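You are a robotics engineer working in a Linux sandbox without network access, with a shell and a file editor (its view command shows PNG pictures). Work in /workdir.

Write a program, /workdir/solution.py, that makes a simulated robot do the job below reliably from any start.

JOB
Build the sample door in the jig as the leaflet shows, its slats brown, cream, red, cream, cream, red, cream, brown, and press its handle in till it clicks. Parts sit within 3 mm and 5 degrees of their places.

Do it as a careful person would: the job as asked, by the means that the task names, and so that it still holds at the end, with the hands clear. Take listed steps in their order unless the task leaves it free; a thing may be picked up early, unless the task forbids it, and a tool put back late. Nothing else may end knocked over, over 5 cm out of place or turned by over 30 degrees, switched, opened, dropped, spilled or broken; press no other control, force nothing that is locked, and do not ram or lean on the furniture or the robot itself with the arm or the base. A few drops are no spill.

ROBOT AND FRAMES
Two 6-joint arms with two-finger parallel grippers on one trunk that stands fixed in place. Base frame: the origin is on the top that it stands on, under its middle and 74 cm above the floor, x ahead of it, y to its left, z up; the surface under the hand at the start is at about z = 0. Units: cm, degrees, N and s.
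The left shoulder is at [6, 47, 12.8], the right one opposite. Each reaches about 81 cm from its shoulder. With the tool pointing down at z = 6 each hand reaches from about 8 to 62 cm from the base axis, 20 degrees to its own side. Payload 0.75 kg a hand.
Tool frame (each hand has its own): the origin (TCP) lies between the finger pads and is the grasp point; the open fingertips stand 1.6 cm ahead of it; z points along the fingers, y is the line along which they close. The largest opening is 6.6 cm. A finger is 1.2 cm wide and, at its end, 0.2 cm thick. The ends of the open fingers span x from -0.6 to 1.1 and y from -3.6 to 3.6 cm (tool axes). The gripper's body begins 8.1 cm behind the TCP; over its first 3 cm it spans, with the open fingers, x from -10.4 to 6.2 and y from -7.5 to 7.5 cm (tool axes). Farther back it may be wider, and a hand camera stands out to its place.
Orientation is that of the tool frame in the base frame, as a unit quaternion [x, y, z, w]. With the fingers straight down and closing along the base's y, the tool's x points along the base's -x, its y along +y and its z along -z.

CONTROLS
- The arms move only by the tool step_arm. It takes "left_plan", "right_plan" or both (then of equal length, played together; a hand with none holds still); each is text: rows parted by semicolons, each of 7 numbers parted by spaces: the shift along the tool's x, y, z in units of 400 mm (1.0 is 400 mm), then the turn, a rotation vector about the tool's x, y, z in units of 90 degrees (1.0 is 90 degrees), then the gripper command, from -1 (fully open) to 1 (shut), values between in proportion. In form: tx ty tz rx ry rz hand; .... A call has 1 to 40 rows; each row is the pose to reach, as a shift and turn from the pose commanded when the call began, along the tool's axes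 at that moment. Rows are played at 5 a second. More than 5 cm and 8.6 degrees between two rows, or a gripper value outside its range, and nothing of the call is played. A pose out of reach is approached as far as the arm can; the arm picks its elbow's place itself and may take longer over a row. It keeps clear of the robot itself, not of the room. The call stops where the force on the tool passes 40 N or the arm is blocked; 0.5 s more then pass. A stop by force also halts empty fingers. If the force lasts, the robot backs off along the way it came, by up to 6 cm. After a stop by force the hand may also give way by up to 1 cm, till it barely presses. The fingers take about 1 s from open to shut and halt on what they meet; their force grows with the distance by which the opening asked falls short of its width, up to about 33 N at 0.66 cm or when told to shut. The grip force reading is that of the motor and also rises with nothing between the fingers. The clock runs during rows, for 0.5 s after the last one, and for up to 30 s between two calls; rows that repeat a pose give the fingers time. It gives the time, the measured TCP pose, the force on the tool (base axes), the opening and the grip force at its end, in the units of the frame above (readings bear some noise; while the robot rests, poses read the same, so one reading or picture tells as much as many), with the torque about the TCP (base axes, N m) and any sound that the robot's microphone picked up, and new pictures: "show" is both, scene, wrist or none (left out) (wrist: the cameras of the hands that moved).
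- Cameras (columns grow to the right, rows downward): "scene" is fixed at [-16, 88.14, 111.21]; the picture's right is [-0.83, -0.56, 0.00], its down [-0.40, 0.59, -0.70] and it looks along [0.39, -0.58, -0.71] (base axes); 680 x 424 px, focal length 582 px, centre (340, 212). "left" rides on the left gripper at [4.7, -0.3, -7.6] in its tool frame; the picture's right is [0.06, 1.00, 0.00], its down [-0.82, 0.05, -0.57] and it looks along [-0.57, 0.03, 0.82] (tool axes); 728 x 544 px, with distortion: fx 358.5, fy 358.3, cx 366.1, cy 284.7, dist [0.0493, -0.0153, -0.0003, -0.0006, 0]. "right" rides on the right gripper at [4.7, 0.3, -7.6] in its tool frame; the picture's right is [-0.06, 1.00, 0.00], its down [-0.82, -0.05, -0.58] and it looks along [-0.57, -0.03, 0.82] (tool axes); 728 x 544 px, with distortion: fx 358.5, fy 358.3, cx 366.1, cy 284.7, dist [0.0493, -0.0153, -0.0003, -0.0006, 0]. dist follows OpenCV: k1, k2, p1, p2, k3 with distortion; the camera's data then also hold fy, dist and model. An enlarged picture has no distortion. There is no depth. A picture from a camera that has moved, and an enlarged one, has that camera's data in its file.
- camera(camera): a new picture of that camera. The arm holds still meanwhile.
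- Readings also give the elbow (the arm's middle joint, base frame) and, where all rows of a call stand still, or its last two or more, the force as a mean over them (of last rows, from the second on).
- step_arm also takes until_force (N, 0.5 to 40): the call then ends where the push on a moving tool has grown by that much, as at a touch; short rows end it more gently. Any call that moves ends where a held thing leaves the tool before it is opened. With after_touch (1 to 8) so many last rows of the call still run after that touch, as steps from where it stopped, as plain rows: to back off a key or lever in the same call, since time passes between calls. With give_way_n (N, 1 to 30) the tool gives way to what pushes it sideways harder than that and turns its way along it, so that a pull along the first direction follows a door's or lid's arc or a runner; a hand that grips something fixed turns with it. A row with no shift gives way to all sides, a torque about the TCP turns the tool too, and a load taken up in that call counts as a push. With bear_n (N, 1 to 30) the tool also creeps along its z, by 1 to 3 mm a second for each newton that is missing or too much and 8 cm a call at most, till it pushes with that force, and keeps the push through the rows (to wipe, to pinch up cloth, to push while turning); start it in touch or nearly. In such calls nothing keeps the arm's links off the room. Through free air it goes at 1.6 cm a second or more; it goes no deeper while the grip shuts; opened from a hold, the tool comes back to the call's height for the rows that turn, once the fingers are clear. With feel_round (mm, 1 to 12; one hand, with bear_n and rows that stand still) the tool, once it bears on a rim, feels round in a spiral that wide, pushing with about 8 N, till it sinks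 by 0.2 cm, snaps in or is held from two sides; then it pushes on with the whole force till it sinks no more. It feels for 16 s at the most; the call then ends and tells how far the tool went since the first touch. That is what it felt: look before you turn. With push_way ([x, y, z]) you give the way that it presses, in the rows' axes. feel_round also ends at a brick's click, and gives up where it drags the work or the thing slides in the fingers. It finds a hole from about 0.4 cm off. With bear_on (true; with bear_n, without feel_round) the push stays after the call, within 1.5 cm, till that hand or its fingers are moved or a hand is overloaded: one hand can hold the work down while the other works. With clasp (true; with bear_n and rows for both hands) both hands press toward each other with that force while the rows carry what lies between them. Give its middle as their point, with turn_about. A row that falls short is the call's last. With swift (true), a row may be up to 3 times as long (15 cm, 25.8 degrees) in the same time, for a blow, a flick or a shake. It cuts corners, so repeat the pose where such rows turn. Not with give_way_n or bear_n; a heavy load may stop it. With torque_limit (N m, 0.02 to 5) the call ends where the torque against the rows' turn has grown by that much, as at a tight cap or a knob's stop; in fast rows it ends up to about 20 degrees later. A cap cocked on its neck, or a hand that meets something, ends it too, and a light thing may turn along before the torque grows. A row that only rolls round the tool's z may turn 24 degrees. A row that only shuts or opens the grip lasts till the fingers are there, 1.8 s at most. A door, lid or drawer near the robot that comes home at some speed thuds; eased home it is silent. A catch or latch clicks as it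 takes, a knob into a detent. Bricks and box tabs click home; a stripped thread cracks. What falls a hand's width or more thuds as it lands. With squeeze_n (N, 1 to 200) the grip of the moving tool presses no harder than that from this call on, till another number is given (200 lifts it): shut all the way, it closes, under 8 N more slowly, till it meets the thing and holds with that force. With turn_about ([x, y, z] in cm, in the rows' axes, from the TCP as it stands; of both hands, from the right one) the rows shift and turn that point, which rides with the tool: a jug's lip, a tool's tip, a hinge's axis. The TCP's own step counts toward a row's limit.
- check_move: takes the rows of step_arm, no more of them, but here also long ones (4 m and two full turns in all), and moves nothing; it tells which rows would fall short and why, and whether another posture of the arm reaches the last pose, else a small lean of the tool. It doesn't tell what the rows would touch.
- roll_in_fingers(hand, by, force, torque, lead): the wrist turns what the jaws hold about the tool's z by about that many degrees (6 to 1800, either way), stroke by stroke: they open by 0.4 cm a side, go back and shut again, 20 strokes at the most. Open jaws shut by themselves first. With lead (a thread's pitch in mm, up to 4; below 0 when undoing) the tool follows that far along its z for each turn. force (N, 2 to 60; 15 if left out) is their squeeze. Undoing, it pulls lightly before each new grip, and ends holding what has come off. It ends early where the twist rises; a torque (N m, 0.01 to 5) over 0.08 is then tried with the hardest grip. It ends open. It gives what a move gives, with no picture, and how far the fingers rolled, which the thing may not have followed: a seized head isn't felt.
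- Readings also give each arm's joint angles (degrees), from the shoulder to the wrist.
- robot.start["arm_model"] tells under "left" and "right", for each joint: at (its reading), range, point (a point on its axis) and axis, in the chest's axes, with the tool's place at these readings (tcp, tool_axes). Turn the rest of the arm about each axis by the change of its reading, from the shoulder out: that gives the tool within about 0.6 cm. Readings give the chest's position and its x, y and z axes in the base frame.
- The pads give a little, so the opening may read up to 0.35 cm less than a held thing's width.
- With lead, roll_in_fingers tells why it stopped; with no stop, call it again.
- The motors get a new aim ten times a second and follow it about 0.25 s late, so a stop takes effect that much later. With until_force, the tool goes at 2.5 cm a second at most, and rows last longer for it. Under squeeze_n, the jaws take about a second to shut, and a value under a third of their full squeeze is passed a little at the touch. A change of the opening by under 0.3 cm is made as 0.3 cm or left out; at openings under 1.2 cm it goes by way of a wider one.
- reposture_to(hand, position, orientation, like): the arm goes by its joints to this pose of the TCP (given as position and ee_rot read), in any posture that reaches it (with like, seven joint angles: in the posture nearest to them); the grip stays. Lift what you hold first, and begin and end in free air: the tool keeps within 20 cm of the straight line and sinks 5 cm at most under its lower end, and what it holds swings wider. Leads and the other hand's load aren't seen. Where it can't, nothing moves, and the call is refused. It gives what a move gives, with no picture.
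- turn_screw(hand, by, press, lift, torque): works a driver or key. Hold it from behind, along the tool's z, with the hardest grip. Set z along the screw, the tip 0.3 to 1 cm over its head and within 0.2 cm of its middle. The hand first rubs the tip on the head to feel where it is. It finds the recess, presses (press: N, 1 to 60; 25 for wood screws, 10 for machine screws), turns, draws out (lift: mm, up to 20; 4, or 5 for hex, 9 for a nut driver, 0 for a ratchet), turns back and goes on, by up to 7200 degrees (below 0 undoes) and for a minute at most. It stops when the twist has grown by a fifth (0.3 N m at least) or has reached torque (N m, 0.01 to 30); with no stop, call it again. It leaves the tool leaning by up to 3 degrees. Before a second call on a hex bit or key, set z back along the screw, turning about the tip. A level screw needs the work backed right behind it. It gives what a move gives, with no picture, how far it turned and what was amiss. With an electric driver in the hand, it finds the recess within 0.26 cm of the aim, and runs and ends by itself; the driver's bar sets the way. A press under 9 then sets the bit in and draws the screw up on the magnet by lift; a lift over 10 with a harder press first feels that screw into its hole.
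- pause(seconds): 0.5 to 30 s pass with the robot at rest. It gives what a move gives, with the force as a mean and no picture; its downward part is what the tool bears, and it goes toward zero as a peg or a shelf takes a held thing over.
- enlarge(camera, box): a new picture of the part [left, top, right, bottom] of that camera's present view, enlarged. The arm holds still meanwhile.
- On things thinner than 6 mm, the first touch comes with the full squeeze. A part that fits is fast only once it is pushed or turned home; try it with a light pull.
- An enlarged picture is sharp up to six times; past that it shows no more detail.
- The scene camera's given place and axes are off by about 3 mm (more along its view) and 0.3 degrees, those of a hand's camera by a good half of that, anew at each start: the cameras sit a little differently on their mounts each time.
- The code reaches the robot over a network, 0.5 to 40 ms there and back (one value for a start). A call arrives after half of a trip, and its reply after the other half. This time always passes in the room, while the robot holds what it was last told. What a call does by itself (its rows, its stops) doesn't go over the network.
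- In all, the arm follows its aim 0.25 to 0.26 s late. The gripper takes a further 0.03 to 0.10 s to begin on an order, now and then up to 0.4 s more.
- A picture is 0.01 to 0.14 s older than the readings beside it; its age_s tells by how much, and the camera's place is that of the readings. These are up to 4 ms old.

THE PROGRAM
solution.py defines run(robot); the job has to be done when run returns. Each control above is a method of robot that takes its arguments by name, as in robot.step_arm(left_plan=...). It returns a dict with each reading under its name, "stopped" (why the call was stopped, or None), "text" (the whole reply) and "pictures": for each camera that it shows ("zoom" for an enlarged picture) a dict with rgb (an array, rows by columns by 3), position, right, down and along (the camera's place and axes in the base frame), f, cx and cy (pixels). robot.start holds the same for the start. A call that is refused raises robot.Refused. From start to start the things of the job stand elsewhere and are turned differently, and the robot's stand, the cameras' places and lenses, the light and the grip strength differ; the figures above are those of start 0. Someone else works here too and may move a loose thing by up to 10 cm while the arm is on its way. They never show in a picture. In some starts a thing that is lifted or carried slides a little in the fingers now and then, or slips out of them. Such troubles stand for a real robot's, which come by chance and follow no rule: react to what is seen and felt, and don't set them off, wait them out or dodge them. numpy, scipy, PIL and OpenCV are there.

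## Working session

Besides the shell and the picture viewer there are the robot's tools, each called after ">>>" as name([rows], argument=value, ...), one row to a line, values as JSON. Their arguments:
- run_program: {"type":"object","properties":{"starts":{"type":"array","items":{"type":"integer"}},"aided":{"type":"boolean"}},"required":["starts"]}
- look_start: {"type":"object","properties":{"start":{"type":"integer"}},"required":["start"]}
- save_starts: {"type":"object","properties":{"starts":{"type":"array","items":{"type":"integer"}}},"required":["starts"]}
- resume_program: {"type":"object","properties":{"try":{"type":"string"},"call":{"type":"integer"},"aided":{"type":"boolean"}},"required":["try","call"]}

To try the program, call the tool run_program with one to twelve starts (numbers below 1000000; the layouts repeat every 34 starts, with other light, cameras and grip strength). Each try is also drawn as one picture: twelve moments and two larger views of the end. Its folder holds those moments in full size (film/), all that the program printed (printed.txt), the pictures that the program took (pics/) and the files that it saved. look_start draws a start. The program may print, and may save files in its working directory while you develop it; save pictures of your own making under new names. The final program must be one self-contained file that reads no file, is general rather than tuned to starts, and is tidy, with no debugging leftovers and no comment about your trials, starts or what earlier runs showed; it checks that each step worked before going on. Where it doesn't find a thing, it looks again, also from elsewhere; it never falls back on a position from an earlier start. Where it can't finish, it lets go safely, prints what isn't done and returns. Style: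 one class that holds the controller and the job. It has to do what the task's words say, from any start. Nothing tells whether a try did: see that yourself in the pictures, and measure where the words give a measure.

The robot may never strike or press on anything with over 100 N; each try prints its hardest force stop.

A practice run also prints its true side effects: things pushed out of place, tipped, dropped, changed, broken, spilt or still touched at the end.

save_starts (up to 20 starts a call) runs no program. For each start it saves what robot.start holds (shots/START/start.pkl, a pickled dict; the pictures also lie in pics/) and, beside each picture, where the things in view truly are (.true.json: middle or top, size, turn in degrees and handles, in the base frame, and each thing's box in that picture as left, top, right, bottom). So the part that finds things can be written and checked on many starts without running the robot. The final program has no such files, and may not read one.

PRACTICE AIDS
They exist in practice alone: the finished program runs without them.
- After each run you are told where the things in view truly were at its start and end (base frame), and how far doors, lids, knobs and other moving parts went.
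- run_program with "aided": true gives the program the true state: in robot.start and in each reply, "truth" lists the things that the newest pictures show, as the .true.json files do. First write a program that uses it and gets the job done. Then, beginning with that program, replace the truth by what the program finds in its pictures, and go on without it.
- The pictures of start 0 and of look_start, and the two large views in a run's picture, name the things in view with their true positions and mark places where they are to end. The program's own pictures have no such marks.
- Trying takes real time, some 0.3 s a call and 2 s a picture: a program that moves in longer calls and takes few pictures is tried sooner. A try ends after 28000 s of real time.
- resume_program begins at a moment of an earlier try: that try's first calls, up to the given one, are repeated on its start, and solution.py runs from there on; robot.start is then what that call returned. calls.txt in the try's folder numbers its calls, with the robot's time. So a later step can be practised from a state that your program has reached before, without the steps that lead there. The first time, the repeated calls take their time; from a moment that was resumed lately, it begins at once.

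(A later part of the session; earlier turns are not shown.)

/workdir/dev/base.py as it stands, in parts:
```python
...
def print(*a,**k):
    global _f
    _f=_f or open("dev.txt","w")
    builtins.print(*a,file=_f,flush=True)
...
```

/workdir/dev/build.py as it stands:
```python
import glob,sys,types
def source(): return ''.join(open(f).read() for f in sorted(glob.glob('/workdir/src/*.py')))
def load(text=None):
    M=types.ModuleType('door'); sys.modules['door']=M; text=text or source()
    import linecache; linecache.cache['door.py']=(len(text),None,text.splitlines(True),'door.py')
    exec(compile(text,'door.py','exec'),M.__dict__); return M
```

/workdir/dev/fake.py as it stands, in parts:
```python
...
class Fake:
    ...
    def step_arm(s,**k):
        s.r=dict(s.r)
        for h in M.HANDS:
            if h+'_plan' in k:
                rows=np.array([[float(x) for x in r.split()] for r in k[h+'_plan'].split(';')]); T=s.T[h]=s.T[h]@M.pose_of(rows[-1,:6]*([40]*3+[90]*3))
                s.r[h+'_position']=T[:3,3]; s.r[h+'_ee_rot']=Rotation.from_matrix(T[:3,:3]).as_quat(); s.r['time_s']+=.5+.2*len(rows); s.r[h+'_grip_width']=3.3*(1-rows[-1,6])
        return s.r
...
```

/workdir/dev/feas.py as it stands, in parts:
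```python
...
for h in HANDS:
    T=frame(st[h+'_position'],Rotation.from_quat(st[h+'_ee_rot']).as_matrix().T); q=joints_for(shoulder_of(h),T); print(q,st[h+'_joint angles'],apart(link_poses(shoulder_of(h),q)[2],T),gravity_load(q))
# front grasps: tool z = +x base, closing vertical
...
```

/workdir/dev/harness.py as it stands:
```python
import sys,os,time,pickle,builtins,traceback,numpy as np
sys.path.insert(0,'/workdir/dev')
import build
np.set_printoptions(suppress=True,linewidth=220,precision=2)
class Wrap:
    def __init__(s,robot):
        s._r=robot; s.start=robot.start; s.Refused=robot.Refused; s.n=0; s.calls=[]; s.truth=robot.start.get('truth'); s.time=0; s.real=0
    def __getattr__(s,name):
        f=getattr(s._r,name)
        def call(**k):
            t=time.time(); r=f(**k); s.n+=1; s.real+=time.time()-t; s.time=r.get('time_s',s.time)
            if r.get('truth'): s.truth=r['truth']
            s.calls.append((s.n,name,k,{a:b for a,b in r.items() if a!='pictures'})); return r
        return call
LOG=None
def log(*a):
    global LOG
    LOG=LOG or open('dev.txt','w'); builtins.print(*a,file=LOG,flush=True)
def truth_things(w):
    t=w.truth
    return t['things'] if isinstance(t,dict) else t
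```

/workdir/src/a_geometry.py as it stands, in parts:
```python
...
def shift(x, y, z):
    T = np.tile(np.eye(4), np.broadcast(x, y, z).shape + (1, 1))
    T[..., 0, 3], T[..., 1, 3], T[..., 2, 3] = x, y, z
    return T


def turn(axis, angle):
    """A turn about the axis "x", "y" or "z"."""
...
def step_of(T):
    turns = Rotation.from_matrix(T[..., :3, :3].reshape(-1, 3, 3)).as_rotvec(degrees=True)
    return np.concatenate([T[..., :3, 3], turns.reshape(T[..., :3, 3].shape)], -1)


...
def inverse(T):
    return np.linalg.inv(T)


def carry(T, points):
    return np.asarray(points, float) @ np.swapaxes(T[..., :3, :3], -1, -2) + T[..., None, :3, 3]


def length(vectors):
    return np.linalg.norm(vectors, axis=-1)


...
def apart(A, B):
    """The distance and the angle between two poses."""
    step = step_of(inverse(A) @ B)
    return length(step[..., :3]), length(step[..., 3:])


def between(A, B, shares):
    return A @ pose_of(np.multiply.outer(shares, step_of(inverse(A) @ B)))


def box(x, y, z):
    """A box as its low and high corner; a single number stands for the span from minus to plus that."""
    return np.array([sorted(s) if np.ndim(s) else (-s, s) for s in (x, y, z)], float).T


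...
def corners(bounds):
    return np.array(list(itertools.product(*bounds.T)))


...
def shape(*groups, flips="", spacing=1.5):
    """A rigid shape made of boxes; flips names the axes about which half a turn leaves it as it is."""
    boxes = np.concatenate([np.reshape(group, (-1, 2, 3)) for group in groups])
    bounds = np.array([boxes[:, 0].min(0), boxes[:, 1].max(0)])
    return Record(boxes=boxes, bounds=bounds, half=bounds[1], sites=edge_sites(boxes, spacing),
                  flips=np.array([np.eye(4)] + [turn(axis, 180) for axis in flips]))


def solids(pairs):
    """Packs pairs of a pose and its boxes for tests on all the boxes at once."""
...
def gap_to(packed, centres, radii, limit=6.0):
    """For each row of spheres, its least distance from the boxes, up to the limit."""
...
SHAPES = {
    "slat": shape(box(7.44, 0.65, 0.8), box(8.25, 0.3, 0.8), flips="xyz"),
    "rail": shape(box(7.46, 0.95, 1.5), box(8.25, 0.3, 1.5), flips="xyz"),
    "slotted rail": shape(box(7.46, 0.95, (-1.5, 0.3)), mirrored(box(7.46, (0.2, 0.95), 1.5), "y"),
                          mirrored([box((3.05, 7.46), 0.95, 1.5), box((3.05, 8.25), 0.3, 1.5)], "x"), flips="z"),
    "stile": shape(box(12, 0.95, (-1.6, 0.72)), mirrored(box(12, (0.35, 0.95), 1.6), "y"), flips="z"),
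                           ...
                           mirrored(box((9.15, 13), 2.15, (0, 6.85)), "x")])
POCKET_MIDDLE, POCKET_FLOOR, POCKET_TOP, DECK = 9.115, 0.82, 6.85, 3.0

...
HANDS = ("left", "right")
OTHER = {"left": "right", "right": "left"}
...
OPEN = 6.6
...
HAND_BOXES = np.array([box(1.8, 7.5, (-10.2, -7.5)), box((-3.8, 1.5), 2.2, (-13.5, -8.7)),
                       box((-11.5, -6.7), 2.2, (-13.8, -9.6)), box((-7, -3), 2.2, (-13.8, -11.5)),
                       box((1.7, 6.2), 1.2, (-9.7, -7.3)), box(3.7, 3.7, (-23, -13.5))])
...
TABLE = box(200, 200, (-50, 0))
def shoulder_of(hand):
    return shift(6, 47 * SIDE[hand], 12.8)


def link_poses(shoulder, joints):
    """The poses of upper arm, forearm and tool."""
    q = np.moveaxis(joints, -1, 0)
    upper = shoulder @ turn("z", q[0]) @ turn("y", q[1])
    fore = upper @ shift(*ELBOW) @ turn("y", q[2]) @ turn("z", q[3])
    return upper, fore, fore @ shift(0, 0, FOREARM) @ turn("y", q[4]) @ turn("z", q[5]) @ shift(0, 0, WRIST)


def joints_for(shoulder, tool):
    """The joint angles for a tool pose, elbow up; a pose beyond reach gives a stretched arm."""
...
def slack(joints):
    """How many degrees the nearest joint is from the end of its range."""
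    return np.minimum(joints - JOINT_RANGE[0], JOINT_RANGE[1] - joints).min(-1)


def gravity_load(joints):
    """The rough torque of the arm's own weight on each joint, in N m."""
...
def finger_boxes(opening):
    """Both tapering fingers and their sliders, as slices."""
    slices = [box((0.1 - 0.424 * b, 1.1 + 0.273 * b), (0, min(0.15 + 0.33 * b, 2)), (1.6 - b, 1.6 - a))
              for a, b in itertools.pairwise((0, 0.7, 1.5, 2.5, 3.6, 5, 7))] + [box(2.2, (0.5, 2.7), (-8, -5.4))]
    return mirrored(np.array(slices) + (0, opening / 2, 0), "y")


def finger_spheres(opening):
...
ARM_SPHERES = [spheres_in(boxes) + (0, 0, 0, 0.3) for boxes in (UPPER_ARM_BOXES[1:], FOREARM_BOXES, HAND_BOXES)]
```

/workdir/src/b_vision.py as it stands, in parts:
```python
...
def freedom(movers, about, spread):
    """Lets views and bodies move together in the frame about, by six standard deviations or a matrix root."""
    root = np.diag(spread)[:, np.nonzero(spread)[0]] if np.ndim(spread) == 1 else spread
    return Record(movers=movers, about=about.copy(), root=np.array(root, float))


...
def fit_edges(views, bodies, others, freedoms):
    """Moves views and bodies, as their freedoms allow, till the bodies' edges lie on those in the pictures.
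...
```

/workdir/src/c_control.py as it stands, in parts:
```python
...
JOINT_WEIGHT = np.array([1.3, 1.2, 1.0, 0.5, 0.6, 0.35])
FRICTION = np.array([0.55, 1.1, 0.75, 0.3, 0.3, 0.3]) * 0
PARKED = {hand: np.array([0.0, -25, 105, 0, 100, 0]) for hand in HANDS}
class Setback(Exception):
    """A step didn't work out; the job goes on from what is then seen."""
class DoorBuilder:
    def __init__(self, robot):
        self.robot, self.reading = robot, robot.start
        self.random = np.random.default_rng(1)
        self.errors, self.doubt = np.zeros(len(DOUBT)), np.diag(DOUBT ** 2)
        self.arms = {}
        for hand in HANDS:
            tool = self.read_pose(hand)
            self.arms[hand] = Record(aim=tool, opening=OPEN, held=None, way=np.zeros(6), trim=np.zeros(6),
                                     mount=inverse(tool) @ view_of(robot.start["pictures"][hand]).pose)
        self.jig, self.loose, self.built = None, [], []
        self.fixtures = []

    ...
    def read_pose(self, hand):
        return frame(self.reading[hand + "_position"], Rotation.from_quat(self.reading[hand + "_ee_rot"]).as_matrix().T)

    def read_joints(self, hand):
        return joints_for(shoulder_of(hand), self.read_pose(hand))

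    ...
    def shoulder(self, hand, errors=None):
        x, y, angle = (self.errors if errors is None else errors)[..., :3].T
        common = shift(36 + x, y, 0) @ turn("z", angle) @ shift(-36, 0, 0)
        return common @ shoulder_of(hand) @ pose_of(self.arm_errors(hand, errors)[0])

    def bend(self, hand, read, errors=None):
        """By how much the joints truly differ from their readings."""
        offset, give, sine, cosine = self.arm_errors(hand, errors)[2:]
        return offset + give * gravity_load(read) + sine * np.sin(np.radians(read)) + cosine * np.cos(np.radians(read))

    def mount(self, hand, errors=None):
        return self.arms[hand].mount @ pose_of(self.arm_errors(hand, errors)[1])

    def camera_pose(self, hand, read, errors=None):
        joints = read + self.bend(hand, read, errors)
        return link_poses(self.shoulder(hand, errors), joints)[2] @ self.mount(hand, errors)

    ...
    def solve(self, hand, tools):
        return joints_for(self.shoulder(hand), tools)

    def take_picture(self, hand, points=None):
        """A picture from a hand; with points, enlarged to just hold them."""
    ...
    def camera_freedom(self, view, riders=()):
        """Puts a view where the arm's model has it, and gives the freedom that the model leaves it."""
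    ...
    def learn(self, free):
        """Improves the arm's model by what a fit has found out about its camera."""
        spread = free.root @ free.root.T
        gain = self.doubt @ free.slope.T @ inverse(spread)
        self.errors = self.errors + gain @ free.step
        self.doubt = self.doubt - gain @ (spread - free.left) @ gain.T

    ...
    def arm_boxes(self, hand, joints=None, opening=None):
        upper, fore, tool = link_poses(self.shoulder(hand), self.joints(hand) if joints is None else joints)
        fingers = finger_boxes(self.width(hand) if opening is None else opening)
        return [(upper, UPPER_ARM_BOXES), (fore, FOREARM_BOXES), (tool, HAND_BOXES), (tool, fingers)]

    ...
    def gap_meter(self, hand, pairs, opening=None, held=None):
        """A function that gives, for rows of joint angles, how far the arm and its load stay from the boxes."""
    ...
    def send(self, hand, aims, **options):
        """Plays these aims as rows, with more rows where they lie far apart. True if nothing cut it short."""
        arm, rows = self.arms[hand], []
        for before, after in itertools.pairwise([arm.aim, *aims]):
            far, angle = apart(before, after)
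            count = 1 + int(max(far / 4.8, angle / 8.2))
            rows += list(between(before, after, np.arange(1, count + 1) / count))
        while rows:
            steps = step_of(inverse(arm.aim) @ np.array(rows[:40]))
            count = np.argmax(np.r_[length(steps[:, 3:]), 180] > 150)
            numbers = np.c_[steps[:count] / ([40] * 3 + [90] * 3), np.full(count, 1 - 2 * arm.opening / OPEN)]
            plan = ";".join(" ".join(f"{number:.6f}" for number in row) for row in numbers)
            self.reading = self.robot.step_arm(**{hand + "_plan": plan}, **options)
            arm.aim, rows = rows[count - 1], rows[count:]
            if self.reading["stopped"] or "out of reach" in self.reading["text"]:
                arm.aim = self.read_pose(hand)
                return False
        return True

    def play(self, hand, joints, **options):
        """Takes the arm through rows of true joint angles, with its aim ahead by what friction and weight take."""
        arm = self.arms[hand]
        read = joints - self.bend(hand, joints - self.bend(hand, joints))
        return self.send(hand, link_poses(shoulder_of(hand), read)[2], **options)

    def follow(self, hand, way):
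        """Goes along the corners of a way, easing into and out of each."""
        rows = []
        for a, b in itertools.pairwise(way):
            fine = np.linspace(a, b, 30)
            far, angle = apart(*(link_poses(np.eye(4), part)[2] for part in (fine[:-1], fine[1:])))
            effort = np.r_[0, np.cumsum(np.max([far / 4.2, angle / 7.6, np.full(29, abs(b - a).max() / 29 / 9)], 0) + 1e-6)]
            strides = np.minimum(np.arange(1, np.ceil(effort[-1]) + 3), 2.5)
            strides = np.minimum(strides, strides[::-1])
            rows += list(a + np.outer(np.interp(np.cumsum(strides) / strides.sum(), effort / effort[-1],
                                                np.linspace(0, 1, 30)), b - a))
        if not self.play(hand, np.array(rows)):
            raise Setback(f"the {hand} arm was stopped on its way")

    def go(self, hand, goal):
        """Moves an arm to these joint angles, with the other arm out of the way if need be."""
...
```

View /workdir/pics/m1.png

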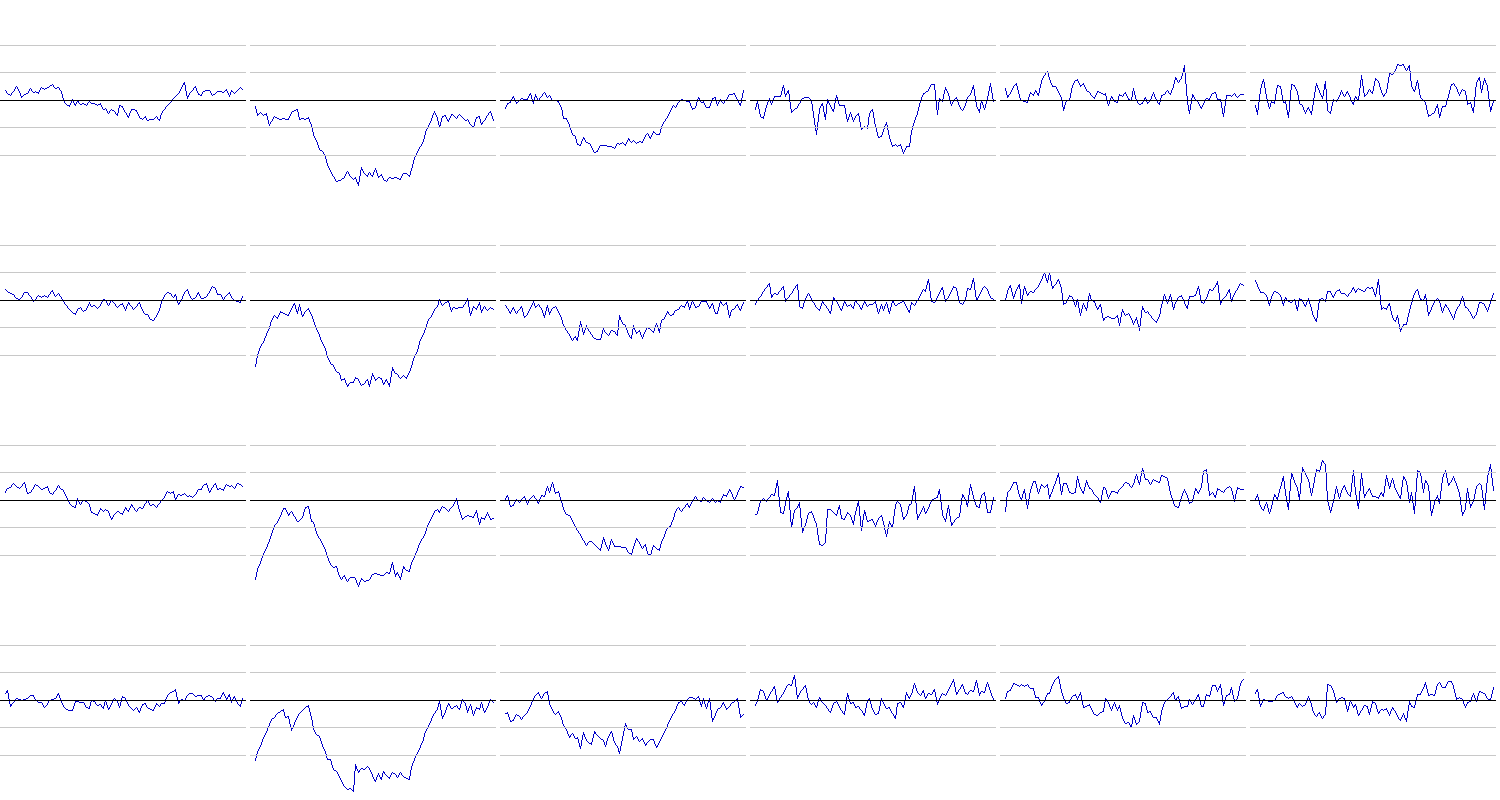

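```bash
cd /workdir && cat > dev/edit.py <<'EOF'
"""edit.py: reads stdin with blocks '@@ file' followed by defs; replaces same-named defs (top level or methods) or appends."""
import sys,re,ast,textwrap
def spans(text):
    out={}; L=text.splitlines(True)
    starts=[(i,m) for i,l in enumerate(L) if (m:=re.match(r'^(    )?def (\w+)',l))]
    top=None
    for i,m in starts:
        ind=len(m.group(1) or '')
        if ind==4:
            k=i
            while k>=0 and not re.match(r'^(def|class) ',L[k]): k-=1
            if k>=0 and L[k].startswith('def'): continue
        j=i+1
        while j<len(L) and (not L[j].strip() or len(L[j])-len(L[j].lstrip())>ind): j+=1
        while not L[j-1].strip(): j-=1
        out[(ind,m.group(2))]=(i,j)
    return out,L
import glob
for block in re.split(r'^@@ *',sys.stdin.read(),flags=re.M)[1:]:
    head,body=block.split('\n',1); head=head.split(); S,B=spans(body); after=head[0] if head else None
    if after=='delete':
        for name in head[1:]:
            for f in sorted(glob.glob('/workdir/src/*.py')):
                s,L=spans(open(f).read())
                for k in[(0,name),(4,name)]:
                    if k in s:
                        a,b=s[k]
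                        while a>0 and not L[a-1].strip(): a-=1
                        open(f,'w').write(''.join(L[:a]+L[b:])); print('deleted',name)
        continue
    for key,(i,j) in sorted(S.items(),key=lambda t:t[1]):
        new=B[i:j]; done=False
        for f in sorted(glob.glob('/workdir/src/*.py')):
            s,L=spans(open(f).read())
            if key in s: a,b=s[key]; open(f,'w').write(''.join(L[:a]+new+L[b:])); done=True; break
        if not done:
            for f in sorted(glob.glob('/workdir/src/*.py')):
                s,L=spans(open(f).read())
                if (key[0],after) in s: a,b=s[(key[0],after)]; open(f,'w').write(''.join(L[:b]+['\n']*(1 if key[0] else 2)+new+L[b:])); done=True; break
        if not done: print('NOT PLACED',key)
        after=key[1]
EOF
python3 - <<'EOF'
import re
f='/workdir/src/c_control.py'; t=open(f).read()
t=t.replace("FRICTION = np.array([0.55, 1.1, 0.75, 0.3, 0.3, 0.3]) * 0","FRICTION, SAG = np.array([0.13, 0.6, 0.42, 0.17, 0.17, 0.15]), 0.14")
t=t.replace("Record(aim=tool, opening=OPEN, held=None, way=np.zeros(6), trim=np.zeros(6),","Record(aim=None, goal=None, way=np.zeros(6), trim=np.zeros(6), opening=OPEN, held=None,")
open(f,'w').write(t)
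EOF
python3 dev/edit.py <<'EOF'
@@ play
    def send(self, hand, aims, **options):
        """Plays these aims as rows, with more rows where they lie far apart. True if nothing cut it short."""
        arm, rows = self.arms[hand], []
        for before, after in itertools.pairwise([arm.aim, *aims]):
            far, angle = apart(before, after)
            count = 1 + int(max(far / 4.8, angle / 8.2))
            rows += list(between(before, after, np.arange(1, count + 1) / count))
        while rows:
            steps = step_of(inverse(arm.aim) @ np.array(rows[:40]))
            count = np.argmax(np.r_[length(steps[:, 3:]), 180] > 150)
            numbers = np.c_[steps[:count] / ([40] * 3 + [90] * 3), np.full(count, 1 - 2 * arm.opening / OPEN)]
            plan = ";".join(" ".join(f"{number:.6f}" for number in row) for row in numbers)
            self.reading = self.robot.step_arm(**{hand + "_plan": plan}, **options)
            arm.aim, rows = rows[count - 1], rows[count:]
            if self.reading["stopped"] or "out of reach" in self.reading["text"]:
                arm.aim, arm.goal, arm.adrift = self.read_pose(hand), self.read_joints(hand), True
                return False
        return True

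    def anchor(self, hand):
        """Gives the arm an aim that is known exactly, which it isn't at the start or after a stop."""
        arm, aim = self.arms[hand], shift(0, 0, 0.5) @ self.read_pose(hand)
        try:
            self.reading = self.robot.reposture_to(hand=hand, position=aim[:3, 3].tolist(),
                                                   orientation=Rotation.from_matrix(aim[:3, :3]).as_quat().tolist(),
                                                   like=list(self.reading[hand + "_joint angles"]))
        except self.robot.Refused:
            return
        arm.aim, arm.goal, arm.adrift = aim, self.read_joints(hand), bool(self.reading["stopped"])

    def play(self, hand, joints, **options):
        """Takes the arm through rows of true joint angles, with its aim ahead by what friction and weight take."""
        arm = self.arms[hand]
        read = joints - self.bend(hand, joints - self.bend(hand, joints))
        aims = read + arm.trim - SAG * gravity_load(read)
        for row, aim in zip(read, aims):
            arm.way, arm.goal = np.clip(arm.way + (row - arm.goal) / 0.06, -1, 1), row
            aim += FRICTION * arm.way
        return self.send(hand, link_poses(shoulder_of(hand), aims)[2], **options)

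    def glide(self, hand, tools, pace=1.5, **options):
        """Moves the tool on straight lines through these poses, by about pace cm a row."""
        rows, here = [], link_poses(self.shoulder(hand), self.arms[hand].goal + self.bend(hand, self.arms[hand].goal))[2]
        for before, after in itertools.pairwise([here, *tools]):
            far, angle = apart(before, after)
            count = int(np.ceil(max(far, angle / 4, 0.01) / pace))
            rows += list(between(before, after, np.arange(1, count + 1) / count))
        joints = self.solve(hand, np.array(rows))
        if slack(joints).min() < -2.5:
            raise Setback(f"the {hand} arm can't follow this line")
        return self.play(hand, joints, **options)

    def settle(self, hand, tool, within=0.12, tries=5):
        """Nudges the joints till the tool is at this pose; the wrist moves in jerks, so the big joints make up for it."""
        arm = self.arms[hand]
        for _ in range(tries):
            now, wanted = self.tool(hand), tool.copy()
            far, angle = apart(now, tool)
            if far < within and angle < 0.55:
                return True
            if angle < 0.45:
                wanted[:3, :3] = now[:3, :3]
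            error = np.clip(self.solve(hand, wanted) - self.joints(hand), -1.5, 1.5)
            error[3:] *= abs(error[3:]) > 0.17
            way = np.where(abs(error) > 0.04, np.sign(error), arm.way)
            aim = joints_for(shoulder_of(hand), arm.aim) + error + 0.85 * FRICTION * (way - arm.way)
            arm.way, arm.goal = way, self.read_joints(hand) + error
            arm.trim = np.clip(aim - arm.goal + SAG * gravity_load(arm.goal) - FRICTION * way, -1.5, 1.5)
            if not self.play(hand, (arm.goal + self.bend(hand, arm.goal))[None]):
                return False
        return apart(self.tool(hand), tool)[0] < 2.5 * within

    def grip(self, hand, opening):
        arm = self.arms[hand]
        arm.opening = min(opening, OPEN)
        self.send(hand, [arm.aim])
        for _ in range(3):
            before = self.width(hand)
            if abs(before - arm.opening) < 0.2:
                break
            self.send(hand, [arm.aim])
            if abs(self.width(hand) - before) < 0.03:
                break

    def follow(self, hand, way):
        """Goes along the corners of a way, easing into and out of each."""
        if self.arms[hand].adrift:
            self.anchor(hand)
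        rows = []
        for a, b in itertools.pairwise(way):
            fine = np.linspace(a, b, 30)
            far, angle = apart(*(link_poses(np.eye(4), part)[2] for part in (fine[:-1], fine[1:])))
            effort = np.max([far / 4.2, angle / 7.6, np.full(29, abs(b - a).max() / 29 / 9)], 0) + 1e-6
            effort = np.r_[0, np.cumsum(effort)]
            strides = np.minimum(np.arange(1, np.ceil(effort[-1]) + 3), 2.5)
            strides = np.minimum(strides, strides[::-1])
            shares = np.interp(np.cumsum(strides) / strides.sum(), effort / effort[-1], np.linspace(0, 1, 30))
            rows += list(a + np.outer(shares, b - a))
        self.arms[hand].trim = np.zeros(6)
        if not self.play(hand, np.array(rows)):
            raise Setback(f"the {hand} arm was stopped on its way")
EOF
sed -i 's/Record(aim=None, goal=None, way=np.zeros(6), trim=np.zeros(6), opening=OPEN, held=None,/Record(aim=tool, adrift=True, goal=self.read_joints(hand), way=np.zeros(6),\n                                     trim=np.zeros(6), opening=OPEN, held=None,/' src/c_control.py
cat > src/e_job.py <<'EOF'

    # ------------------------------------------------------------ choosing grasps

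    def grasps(self, part):
        """The ways to hold a part, as tool poses in its frame, with what sets them apart."""
        half = part.shape.half
        spots = {"stile": np.arange(-8, 8.1, 2), "handle": [0]}.get(part.kind, [-5, -4, -3, -1, 0, 1, 3, 4, 5])
        side, spot, lean, flip = np.array(list(itertools.product(
            range(4), spots, (-45, -35, -25, -12, 0, 12, 25, 35, 45), (0, 180))), float).T
        width, depth = np.where(side % 2, 2 * half[2], 2 * half[1]), np.where(side % 2, half[1], half[2])
        middle = np.eye(4)
        if part.kind == "handle":
            middle, width, depth = shift(0, 0, 1.45), np.full(len(side), 1.2), np.full(len(side), 0.7)
        depth = np.minimum(depth - 0.27, 0.75) - 0.5 * abs(np.sin(np.radians(lean)))
        poses = (middle @ turn("x", 90 * side) @ shift(spot, 0, -depth) @ turn("y", lean) @ turn("x", 180)
                 @ turn("z", flip) @ shift(-0.6, 0, -1.6))
        return [Record(pose=T, side=int(k), spot=s, lean=a, width=w) for T, k, s, a, w in zip(poses, side, spot, lean, width)
                if part.kind != "handle" or k != 2]

    def seat_route(self, part, place):
        """Poses that the part passes on its way down to its place, from where it hovers."""
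        rise = {"stile": 7.5, "handle": 3.0}.get(part.kind, DOOR_TOP + 2 + part.shape.half[2] - place[2, 3])
        rest = 0 if part.kind in ("stile", "handle") else 1.2
        return shift(0, 0, np.linspace(rise, rest, 2 + int((rise - rest) / 0.7))) @ place

    def seatings(self, hand, part, place, grasps):
        """For the grasps with which this hand can seat the part: cost, grasp and the place as the part is then turned."""
        poses, found = np.array([grasp.pose for grasp in grasps]), []
        for flip in part.shape.flips:
            route = self.seat_route(part, place @ flip)
            tools = route[:, None] @ poses
            joints = self.solve(hand, tools)
            room = slack(joints).min(0)
            local = (inverse(self.jig.pose) @ tools[0])[:, :3]
            fits = (room > 5) & (abs(np.diff(joints, axis=0)).max((0, 2)) < 6) & (local[:, 2, 2] < 0.1)
            fits &= abs(local[:, 2, 1]) > 0.9 if part.kind != "stile" else True
            for k in np.nonzero(fits)[0]:
                grasp = grasps[k]
                off = abs((route[-1] @ grasp.pose)[2, 3] - 11) / 2.5 if part.kind == "stile" else abs(grasp.spot) / 1.5
                found.append(Record(cost=off + abs(grasp.lean) / 40 + 20 / room[k], hand=hand, grasp=grasp,
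                                    place=place @ flip, route=route, joints=joints[:, k]))
        return sorted(found, key=lambda seating: seating.cost)

    def rows_clear(self, part, seating):
        """Checks a seating against the room, and cuts its route where the hand would come too near the bench."""
        if not hasattr(seating, "clear"):
            gaps = self.gap_meter(seating.hand, self.room([part]), seating.grasp.width)
            low = self.gap_meter(seating.hand, self.room([part] + self.built)[:], seating.grasp.width)
            count = np.argmin(np.r_[(gaps(seating.joints) > 0.2) & (low(seating.joints) > 0.7), False])
            fall = seating.route[max(count - 1, 0), 2, 3] - seating.route[-1, 2, 3]
            seating.clear = count > 0 and (fall < 0.1 or "rail" in part.kind + "rail" * (part.kind == "slat")
                                           and seating.route[count - 1, 2, 3] < 13)
            seating.route, seating.joints = seating.route[:count], seating.joints[:count]
            seating.cost += fall / 1.5
        return seating.clear

    def good_seatings(self, hand, part, place, grasps, count=12):
        options = (seating for seating in self.seatings(hand, part, place, grasps) if self.rows_clear(part, seating))
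        return sorted(itertools.islice(options, count), key=lambda seating: seating.cost)

    def pickings(self, hand, part):
        """The grasps with which this hand can take the part from the bench, best first."""
        grasps = [grasp for grasp in self.grasps(part) if (part.pose @ turn("x", 90 * grasp.side))[2, 2] > 0.8]
        tools = part.pose @ np.array([grasp.pose for grasp in grasps])
        back = np.array([0, 1.5, 4, 9])[:, None]
        joints = self.solve(hand, np.concatenate([tools @ shift(0, 0, -back), [shift(0, 0, 7) @ tools]]))
        room, found = slack(joints).min(0), []
        meters = [(spare, self.gap_meter(hand, self.room([part])[1:], grasps[0].width + spare))
                  for spare in ((1.1,) if part.kind == "handle" else (2.2, 1.2))]
        bench = self.gap_meter(hand, [(shift(0, 0, -1), TABLE)], 0)
        for k in np.nonzero((room > 3) & (abs(np.diff(joints[:4], axis=0)).max((0, 2)) < 30))[0]:
            gap, spare = max((min(gaps(joints[:, k]).min(), 0.8) + 0.2 * spare, spare) for spare, gaps in meters)
            gap -= 0.2 * spare
            hull = carry(tools[k], np.concatenate([corners(b) for b in HAND_BOXES]))[:, 2].min()
            if gap > 0.1 and hull > 1.2:
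                cost = abs(grasps[k].lean) / 25 + 15 / room[k] + 0.5 / gap + length((joints[3, k] - PARKED[hand]) * JOINT_WEIGHT) / 150
                found.append(Record(cost=cost, hand=hand, grasp=grasps[k], opening=grasps[k].width + spare, joints=joints[3, k]))
        return sorted(found, key=lambda picking: picking.cost)

    def hands_fit(self, first, second):
        """Whether two grasps leave room for each other as the second closes in and the first draws back."""
        spheres = np.vstack([ARM_SPHERES[2], finger_spheres(second.width + 2.4)])
        packed = solids([(first.pose, np.concatenate([HAND_BOXES, finger_boxes(first.width + 1.5)]))])
        poses = np.concatenate([second.pose @ shift(0, 0, -np.array([0, 2, 4.])),
                                first.pose @ shift(0, 0, np.array([2, 4.])) @ inverse(first.pose) @ second.pose])
        return gap_to(packed, carry(poses, spheres[:, :3]), spheres[:, 3]).min()

    def meeting(self, giver, part, first, second, onward):
        """Where in the air the part can pass between two grasps: the joints of both arms, the taker's drawn back."""
        taker, count = OTHER[giver], 6000
        poses = shift(*self.random.uniform((12, -28, 10), (42, 28, 32), (count, 3)).T)
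        poses[:, :3, :3] = Rotation.random(count, random_state=self.random).as_matrix()
        back = shift(0, 0, -np.array([0, 3.5, 7]))[:, None]
        give, take = self.solve(giver, poses @ first.pose @ back), self.solve(taker, poses @ second.pose @ back)
        room = np.minimum(slack(give).min(0), slack(take).min(0))
        smooth = np.maximum(abs(give[0] - give[2]), abs(take[0] - take[2])).max(1) < 35
        cost = (length((give[0] - self.joints(giver)) * JOINT_WEIGHT) + length((take[0] - onward) * JOINT_WEIGHT)
                + 300 / np.maximum(room, 1) + 2 * poses[:, 2, 3])
        held = Record(grasp=inverse(first.pose), shape=part.shape)
        giver_gaps = self.gap_meter(giver, self.room([part]), first.width + 1.5, held)
        taker_gaps = self.gap_meter(taker, self.room([part]), second.width + 2.4)
        chosen = np.nonzero((room > 6) & smooth)[0]
        for k in chosen[np.argsort(cost[chosen])][:150]:
            if giver_gaps(give[:, k]).min() > 3 and taker_gaps(take[:, k]).min() > 3:
                links = self.arm_boxes(giver, give[0, k])[:2]
                if self.gap_meter(taker, links)(take[:, k]).min() > 3:
                    return Record(give=give[0, k], take=take[2, k], pose=poses[k])
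        return None

    def plan_handover(self, giver, part, first, seatings):
        for seating in seatings:
            if self.hands_fit(first, seating.grasp) > 0.7:
                meeting = self.meeting(giver, part, first, seating.grasp, seating.joints[0])
                if meeting:
                    return seating, meeting
        return None

    def plan_pick(self, part, place):
        """The best grasp for taking the part: one that can seat it, or one from which the other hand can take it."""
        options = []
        for hand in HANDS:
            pickings = self.pickings(hand, part)
            if not pickings:
                continue
            for seating in self.good_seatings(hand, part, place, [picking.grasp for picking in pickings], 8):
                picking = next(picking for picking in pickings if picking.grasp is seating.grasp)
                options.append((picking.cost + seating.cost, picking, None))
            onward = self.good_seatings(OTHER[hand], part, place, self.grasps(part), 40)
            for picking in pickings[:60]:
                seating = next((s for s in onward if self.hands_fit(picking.grasp, s.grasp) > 0.9), None)
                if seating:
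                    options.append((picking.cost + seating.cost + 3 + abs(picking.grasp.spot) / 4, picking, onward))
        for _, picking, onward in sorted(options, key=lambda option: option[0]):
            if onward is None or self.plan_handover(picking.hand, part, picking.grasp, onward):
                return picking
        raise Setback(f"no grasp for the {part.kind}")

    # ------------------------------------------------------------ taking a part

    def sight_loose(self, hand, part, leeway):
        """Looks at a part on the bench and puts it where this arm finds it. False if it isn't there."""
        view = self.take_picture(hand, carry(part.pose, corners(part.shape.bounds + [[-2], [2]])))
        free, seen = self.camera_freedom(view), Record(shape=part.shape, pose=part.pose)
        lying = freedom([seen], shift(*part.pose[:3, 3]), [leeway, leeway, 0.02, 0.2, 0.2, 6 * leeway])
        fit_edges([view], [seen], [other for other in self.loose + self.built if other is not part], [free, lying])
        if seen.shown < 12 or seen.found < 0.55:
            return False
        self.learn(free)
        part.pose = self.camera_pose(hand, view.read) @ inverse(view.pose) @ seen.pose
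        return True

    def holds(self, hand, grasp):
        return abs(self.width(hand) - grasp.width + 0.1) < 0.35

    def pick(self, part, picking):
        hand, grasp, arm = picking.hand, picking.grasp, self.arms[picking.hand]
        arm.opening = OPEN
        self.go(hand, picking.joints)
        if not self.sight_loose(hand, part, 0.6):
            raise Setback(f"the {part.kind} isn't where it was")
        tool, arm.opening = part.pose @ grasp.pose, picking.opening
        self.glide(hand, [tool @ shift(0, 0, -5), tool @ shift(0, 0, -2.5)])
        self.settle(hand, tool @ shift(0, 0, -2.5), 0.15, 3)
        self.glide(hand, [tool], 0.7)
        self.settle(hand, tool, 0.12, 3)
        self.grip(hand, 0)
        part.grasp, part.hold = inverse(self.tool(hand)) @ part.pose, grasp
        self.loose, arm.held = [other for other in self.loose if other is not part], part
        self.glide(hand, [shift(0, 0, 1.5) @ tool, shift(0, 0, 7) @ tool], 1.2)
        if not self.holds(hand, grasp):
            raise Setback(f"the {part.kind} isn't in the hand")

    def sight_held(self, hand, view, leeway, bodies=(), freedoms=()):
        """Fits the part in this hand, with other bodies, in a view from the other hand and in the hand's own view."""
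        part, own = self.arms[hand].held, self.take_picture(hand)
        tool = self.camera_pose(hand, own.read) @ inverse(self.mount(hand))
        seen = Record(shape=part.shape, pose=tool @ part.grasp)
        slid = freedom([seen], tool @ shift(0.5, 0, 1), leeway * np.array([0.4, 0.04, 0.3, 1.5, 5, 0.7]))
        watcher = self.camera_freedom(view)
        others = [other for other in self.loose + self.built + [self.jig] if not any(other is body for body in bodies)]
        fit_edges([view, own], [seen, *bodies], others, [slid, self.camera_freedom(own, [seen]), watcher, *freedoms])
        seen.tool, seen.held_by = tool, own.pose @ inverse(self.mount(hand))
        return seen

    def hand_over(self, giver, seating, meeting):
        taker, part = OTHER[giver], self.arms[giver].held
        self.go(giver, meeting.give)
        self.arms[taker].opening = OPEN
        self.go(taker, meeting.take)
        view = self.take_picture(taker)
        seen = self.sight_held(giver, view, 1.0)
        if seen.shown < 12 or seen.found < 0.5 or not self.holds(giver, part.hold):
            raise Setback(f"the {part.kind} isn't seen in the hand")
        pose = self.camera_pose(taker, view.read) @ inverse(view.pose) @ seen.pose
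        tool, self.arms[taker].opening = pose @ seating.grasp.pose, seating.grasp.width + 2.4
        self.glide(taker, [tool @ shift(0, 0, -4), tool], 1.2)
        self.settle(taker, tool, 0.1)
        self.grip(taker, 0)
        if not self.holds(taker, seating.grasp):
            raise Setback(f"the {taker} hand has missed the {part.kind}")
        self.grip(giver, part.hold.width + 1.5)
        part.grasp, part.hold = inverse(self.tool(taker)) @ pose, seating.grasp
        self.arms[giver].held, self.arms[taker].held = None, part
        self.glide(giver, [self.tool(giver) @ shift(0, 0, -7)])
        self.arms[giver].opening = OPEN

    def fetch(self, part, place):
        """Takes a part and gets it into a hand that can seat it; gives that seating."""
        picking = self.plan_pick(part, place)
        self.pick(part, picking)
        hand = picking.hand
        direct = self.good_seatings(hand, part, place, [part.hold])
        if direct:
            return direct[0]
        onward = self.good_seatings(OTHER[hand], part, place, self.grasps(part), 40)
        plan = self.plan_handover(hand, part, part.hold, onward)
        if not plan:
            raise Setback(f"no way to hand the {part.kind} over")
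        self.hand_over(hand, *plan)
        return plan[0]
EOF
sed -i 's/^POCKET_MIDDLE, POCKET_FLOOR, POCKET_TOP, DECK = 9.115, 0.82, 6.85, 3.0/POCKET_MIDDLE, POCKET_FLOOR, POCKET_TOP, DECK, DOOR_TOP = 9.115, 0.82, 6.85, 3.0, 24.82/; /^TENONS/d' src/a_geometry.py
cat >> dev/harness.py <<'EOF'
def parts_from_truth(M,things):
    out=[]; fx=[]
    for t in things:
        n=t['name']; x,y,z=t['centre']; T=M.shift(x,y,0)@M.turn('z',t['yaw'])
        if n=='leaflet':
            fx=[(T@M.turn('z',180)@M.shift(0,9.6,0)@M.turn('x',27),M.box(21.5,(-15,0.2),(0,30))),(np.eye(4),M.box((x+10,100),100,(0,100)))]; continue
        kind='slat' if 'slat' in n else 'slotted rail' if 'slotted' in n else 'rail' if 'rail' in n else 'stile' if 'stile' in n else 'handle'
        sh=M.SHAPES[kind]
        T=T@M.shift(0,0,sh.half[2]) if kind not in('stile','handle') else T@M.shift(0,0,.95)@M.turn('z',90)@M.turn('x',-90) if kind=='stile' else T@M.shift(0,0,.68)@M.turn('x',92)
        out.append(M.Record(kind=kind,wood=n.split()[0] if kind=='slat' else 'brass' if kind=='handle' else 'oak',shape=sh,pose=T))
    return out,fx
def places(M,jig):
    out=[('stile','oak',jig@M.turn('z',a)@M.shift(M.POCKET_MIDDLE,0,12.82)@M.turn('y',-90)) for a in(0,180)]; z=3.
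    for k,w in[('rail','oak')]+[('slat',w) for w in'walnut maple cherry maple'.split()]+[('rail','oak')]+[('slat',w) for w in'maple cherry maple walnut'.split()]+[('slotted rail','oak')]:
        h=M.SHAPES[k].half[2]; out.append((k,w,jig@M.shift(0,0,z+h))); z+=2*h
    return out+[('handle','brass',jig@M.shift(0,0,z+1.05))]
EOF
cat > dev/t_plan.py <<'EOF'
from harness import *
import json,fake
M=fake.M; globals().update({k:v for k,v in M.__dict__.items() if k[0]!='_'})
lay=pickle.load(open('lay.pkl','rb'))
for st in map(int,sys.argv[1:]):
    d=DoorBuilder(fake.Fake(st)); jx,jy,_=lay[st][0]
    d.jig=Record(shape=SHAPES['jig'],pose=shift(jx,jy,0)@turn('z',90))
    d.loose,d.fixtures=parts_from_truth(M,json.load(open(f'../shots/{st}/pics/000_scene.true.json'))['things'])
    print('start',st,jx,jy)
    for kind,wood,place in places(M,d.jig.pose):
        part=next((p for p in d.loose if (p.kind,p.wood)==(kind,wood)),None); t=time.time()
        if part is None: continue
        try:
            p=d.plan_pick(part,place); g=p.grasp; s=d.good_seatings(p.hand,part,place,[g]); txt='direct'
            if s: s=s[0]
            else:
                s,m=d.plan_handover(p.hand,part,g,d.good_seatings(OTHER[p.hand],part,place,d.grasps(part),40)); txt=f'meet {m.pose[:3,3].round()} {m.give.round()} {m.take.round()}'
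            print(f'{kind:6.6} {p.hand[0]} s{g.spot:+.0f} l{g.lean:+.0f} c{p.cost:.1f} | {s.hand[0]} k{s.grasp.side} s{s.grasp.spot:+.0f} l{s.grasp.lean:+.0f} c{s.cost:.1f} fall {s.route[-1,2,3]-place[2,3]:.1f}',txt,'%.1fs'%(time.time()-t))
        except Setback as e: print(kind,e,part.pose[:3,3])
        d.loose=[o for o in d.loose if o is not part]; part.pose=place; d.built.append(part)
EOF
cd dev; OMP_NUM_THREADS=1 python3 t_plan.py 3 23
```

```text
start 3 35.75 -9.75
stile  r s+2 l-12 c1.9 | r k1 s+2 l-12 c1.1 fall 0.0 direct 0.3s
stile  r s-2 l+0 c1.3 | r k1 s-2 l+0 c1.6 fall 0.0 direct 0.2s
rail   r s-3 l+0 c1.7 | l k3 s+0 l+35 c4.2 fall 4.6 meet [31. -7. 30.] [ 49.   2.  79.  16.  77. 145.] [-84.   3.  97.  78.  45.  23.] 1.5s
slat   l s-5 l+0 c1.5 | r k3 s+0 l+0 c1.5 fall 2.6 meet [30. -6. 27.] [-49.  35.  43. -55.  71.  14.] [ 84.   3.  78. -46.  85. 113.] 0.8s
slat   l s+5 l+0 c1.5 | r k3 s+0 l+0 c0.6 fall 1.2 meet [20.  5. 14.] [ -46.   10.  119.  -72.   75. -151.] [ 77.  12.  81.  -6.  64. 123.] 1.0s
slat   r s+3 l+12 c2.2 | l k1 s+0 l-25 c1.5 fall 1.2 meet [ 33. -10.  29.] [ 33.   7.  81.  45.  88. -41.] [-80.  19.  58.  39.  65.  49.] 0.7s
slat   l s-5 l+0 c1.4 | r k3 s+0 l+0 c0.5 fall 1.2 meet [28. -8. 31.] [-57.  32.  36. -34.  68.   5.] [ 93.  -7.  95. -61.  80. 122.] 0.8s
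rail   r s+3 l+0 c1.5 | l k3 s+0 l-35 c1.5 fall 1.2 meet [ 17. -22.  13.] [ 28. -14. 138.  49.  65.  27.] [-78.  28.  71. -10.  33. -92.] 0.8s
slat   l s-5 l+0 c1.7 | r k3 s+0 l+0 c0.5 fall 1.2 meet [14. 12. 15.] [-45.  23. 105. -63.  89.   5.] [ 77.  11.  88.  15.  41. 123.] 0.7s
slat   l s-5 l+0 c1.7 | r k3 s+0 l+0 c0.5 fall 1.2 meet [ 26. -12.  13.] [-79.  29.  99. 134.  44.   8.] [ 84. -24. 150. -92.  36. -61.] 1.0s
slat   l s+5 l+0 c1.6 | r k3 s+0 l+0 c0.5 fall 1.2 meet [ 22. -28.  17.] [ -73.   51.   57. -101.   29. -124.] [ 94. -33. 126. -39.  89. 111.] 1.0s
slat   l s-5 l+0 c1.7 | r k3 s+0 l+0 c0.5 fall 1.2 meet [ 31. -13.  32.] [-54.  26.  62. -82.  37.  54.] [ 89.  -4.  90. -62.  91.  89.] 0.6s
slotte r s+5 l+0 c1.7 | l k1 s+0 l-25 c1.2 fall 1.2 meet [ 27. -13.  28.] [ 49. -16. 104.  27.  68.  28.] [-56.  18.  64. -43.  61. 135.] 0.8s
handle r s+0 l+0 c2.0 | r k3 s+0 l+0 c0.5 fall 0.0 direct 0.1s
start 23 41.5 13.0
stile  r s+0 l+0 c1.5 | l k3 s-4 l+25 c1.6 fall 0.0 meet [26. 11. 22.] [  56.   41.   43.   54.   80. -113.] [ -90.    7.  152.  127.   90. -132.] 0.5s
stile  r s-2 l+0 c1.4 | r k1 s-2 l+0 c1.4 fall 0.0 direct 0.4s
rail   l s-3 l+0 c1.6 | r k3 s+0 l+45 c4.7 fall 4.6 meet [24. 16. 11.] [-57.  -0. 111.   5.  59. -74.] [  84.   30.  113. -151.   56. -118.] 1.2s
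slat   l s-3 l+0 c1.4 | r k3 s+0 l+45 c3.1 fall 2.6 meet [24. 16. 17.] [-57.  10.  87.   4.  93. -76.] [  82.   29.  115. -159.   64.  -95.] 0.8s
slat   l s+3 l+0 c1.9 | r k3 s+0 l-45 c2.2 fall 1.2 meet [22. 16. 14.] [ -30.    7.  119.  -55.   88. -126.] [ 69.  22.  74.  22.  46. -78.] 0.7s
slat   l s-3 l+0 c1.4 | r k3 s+0 l+35 c1.9 fall 1.2 meet [31. 11. 24.] [-42.  11.  77. -23.  80. -30.] [ 82.  10.  93. -71.  40. 159.] 0.7s
slat   l s-3 l+0 c1.3 | r k3 s+0 l+35 c1.8 fall 1.2 meet [35. 10. 31.] [-46.  -7.  92.  -8.  44. -33.] [ 78.   8.  95. -97.  36. 142.] 0.7s
rail   r s-4 l-12 c2.0 | l k3 s+0 l+0 c0.5 fall 1.2 meet [31.  6. 11.] [ 60.  20.  96.  18.  32. 152.] [-93.  26. 123. 100.  84. 143.] 0.9s
slat   l s-4 l-12 c2.1 | r k3 s+0 l+25 c1.6 fall 1.2 meet [29.  6. 16.] [-58.  11.  87.   0.  59. -43.] [  80.   13.  130. -144.   56. -145.] 0.4s
slat   l s+3 l+0 c1.4 | r k3 s+0 l-25 c1.5 fall 1.2 meet [30. 18. 21.] [ -27.   -1.  104.  -38.   87. -140.] [ 77.  26.  60. -24.  47. -57.] 0.6s
slat   l s+3 l+0 c1.3 | r k3 s+0 l-25 c1.5 fall 1.2 meet [28. 23. 17.] [ -24.   -3.  110.  -29.   92. -143.] [ 78.  31.  65. -30.  29. -40.] 0.6s
slat   l s+4 l+0 c1.9 | r k3 s+0 l-25 c1.4 fall 1.2 meet [33.  8. 25.] [ -46.   -4.   99.  -20.   58. -149.] [ 82.   6. 100. -83.  41. -23.] 0.9s
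slotte r s+5 l+12 c1.9 | l k3 s+0 l+0 c0.4 fall 1.2 meet [20. 20. 17.] [ 64.  39.  71. 103.  40. 135.] [-85. -18. 109.  23.  85.  91.] 0.8s
handle no grasp for the handle [54.8   1.    0.68]
```

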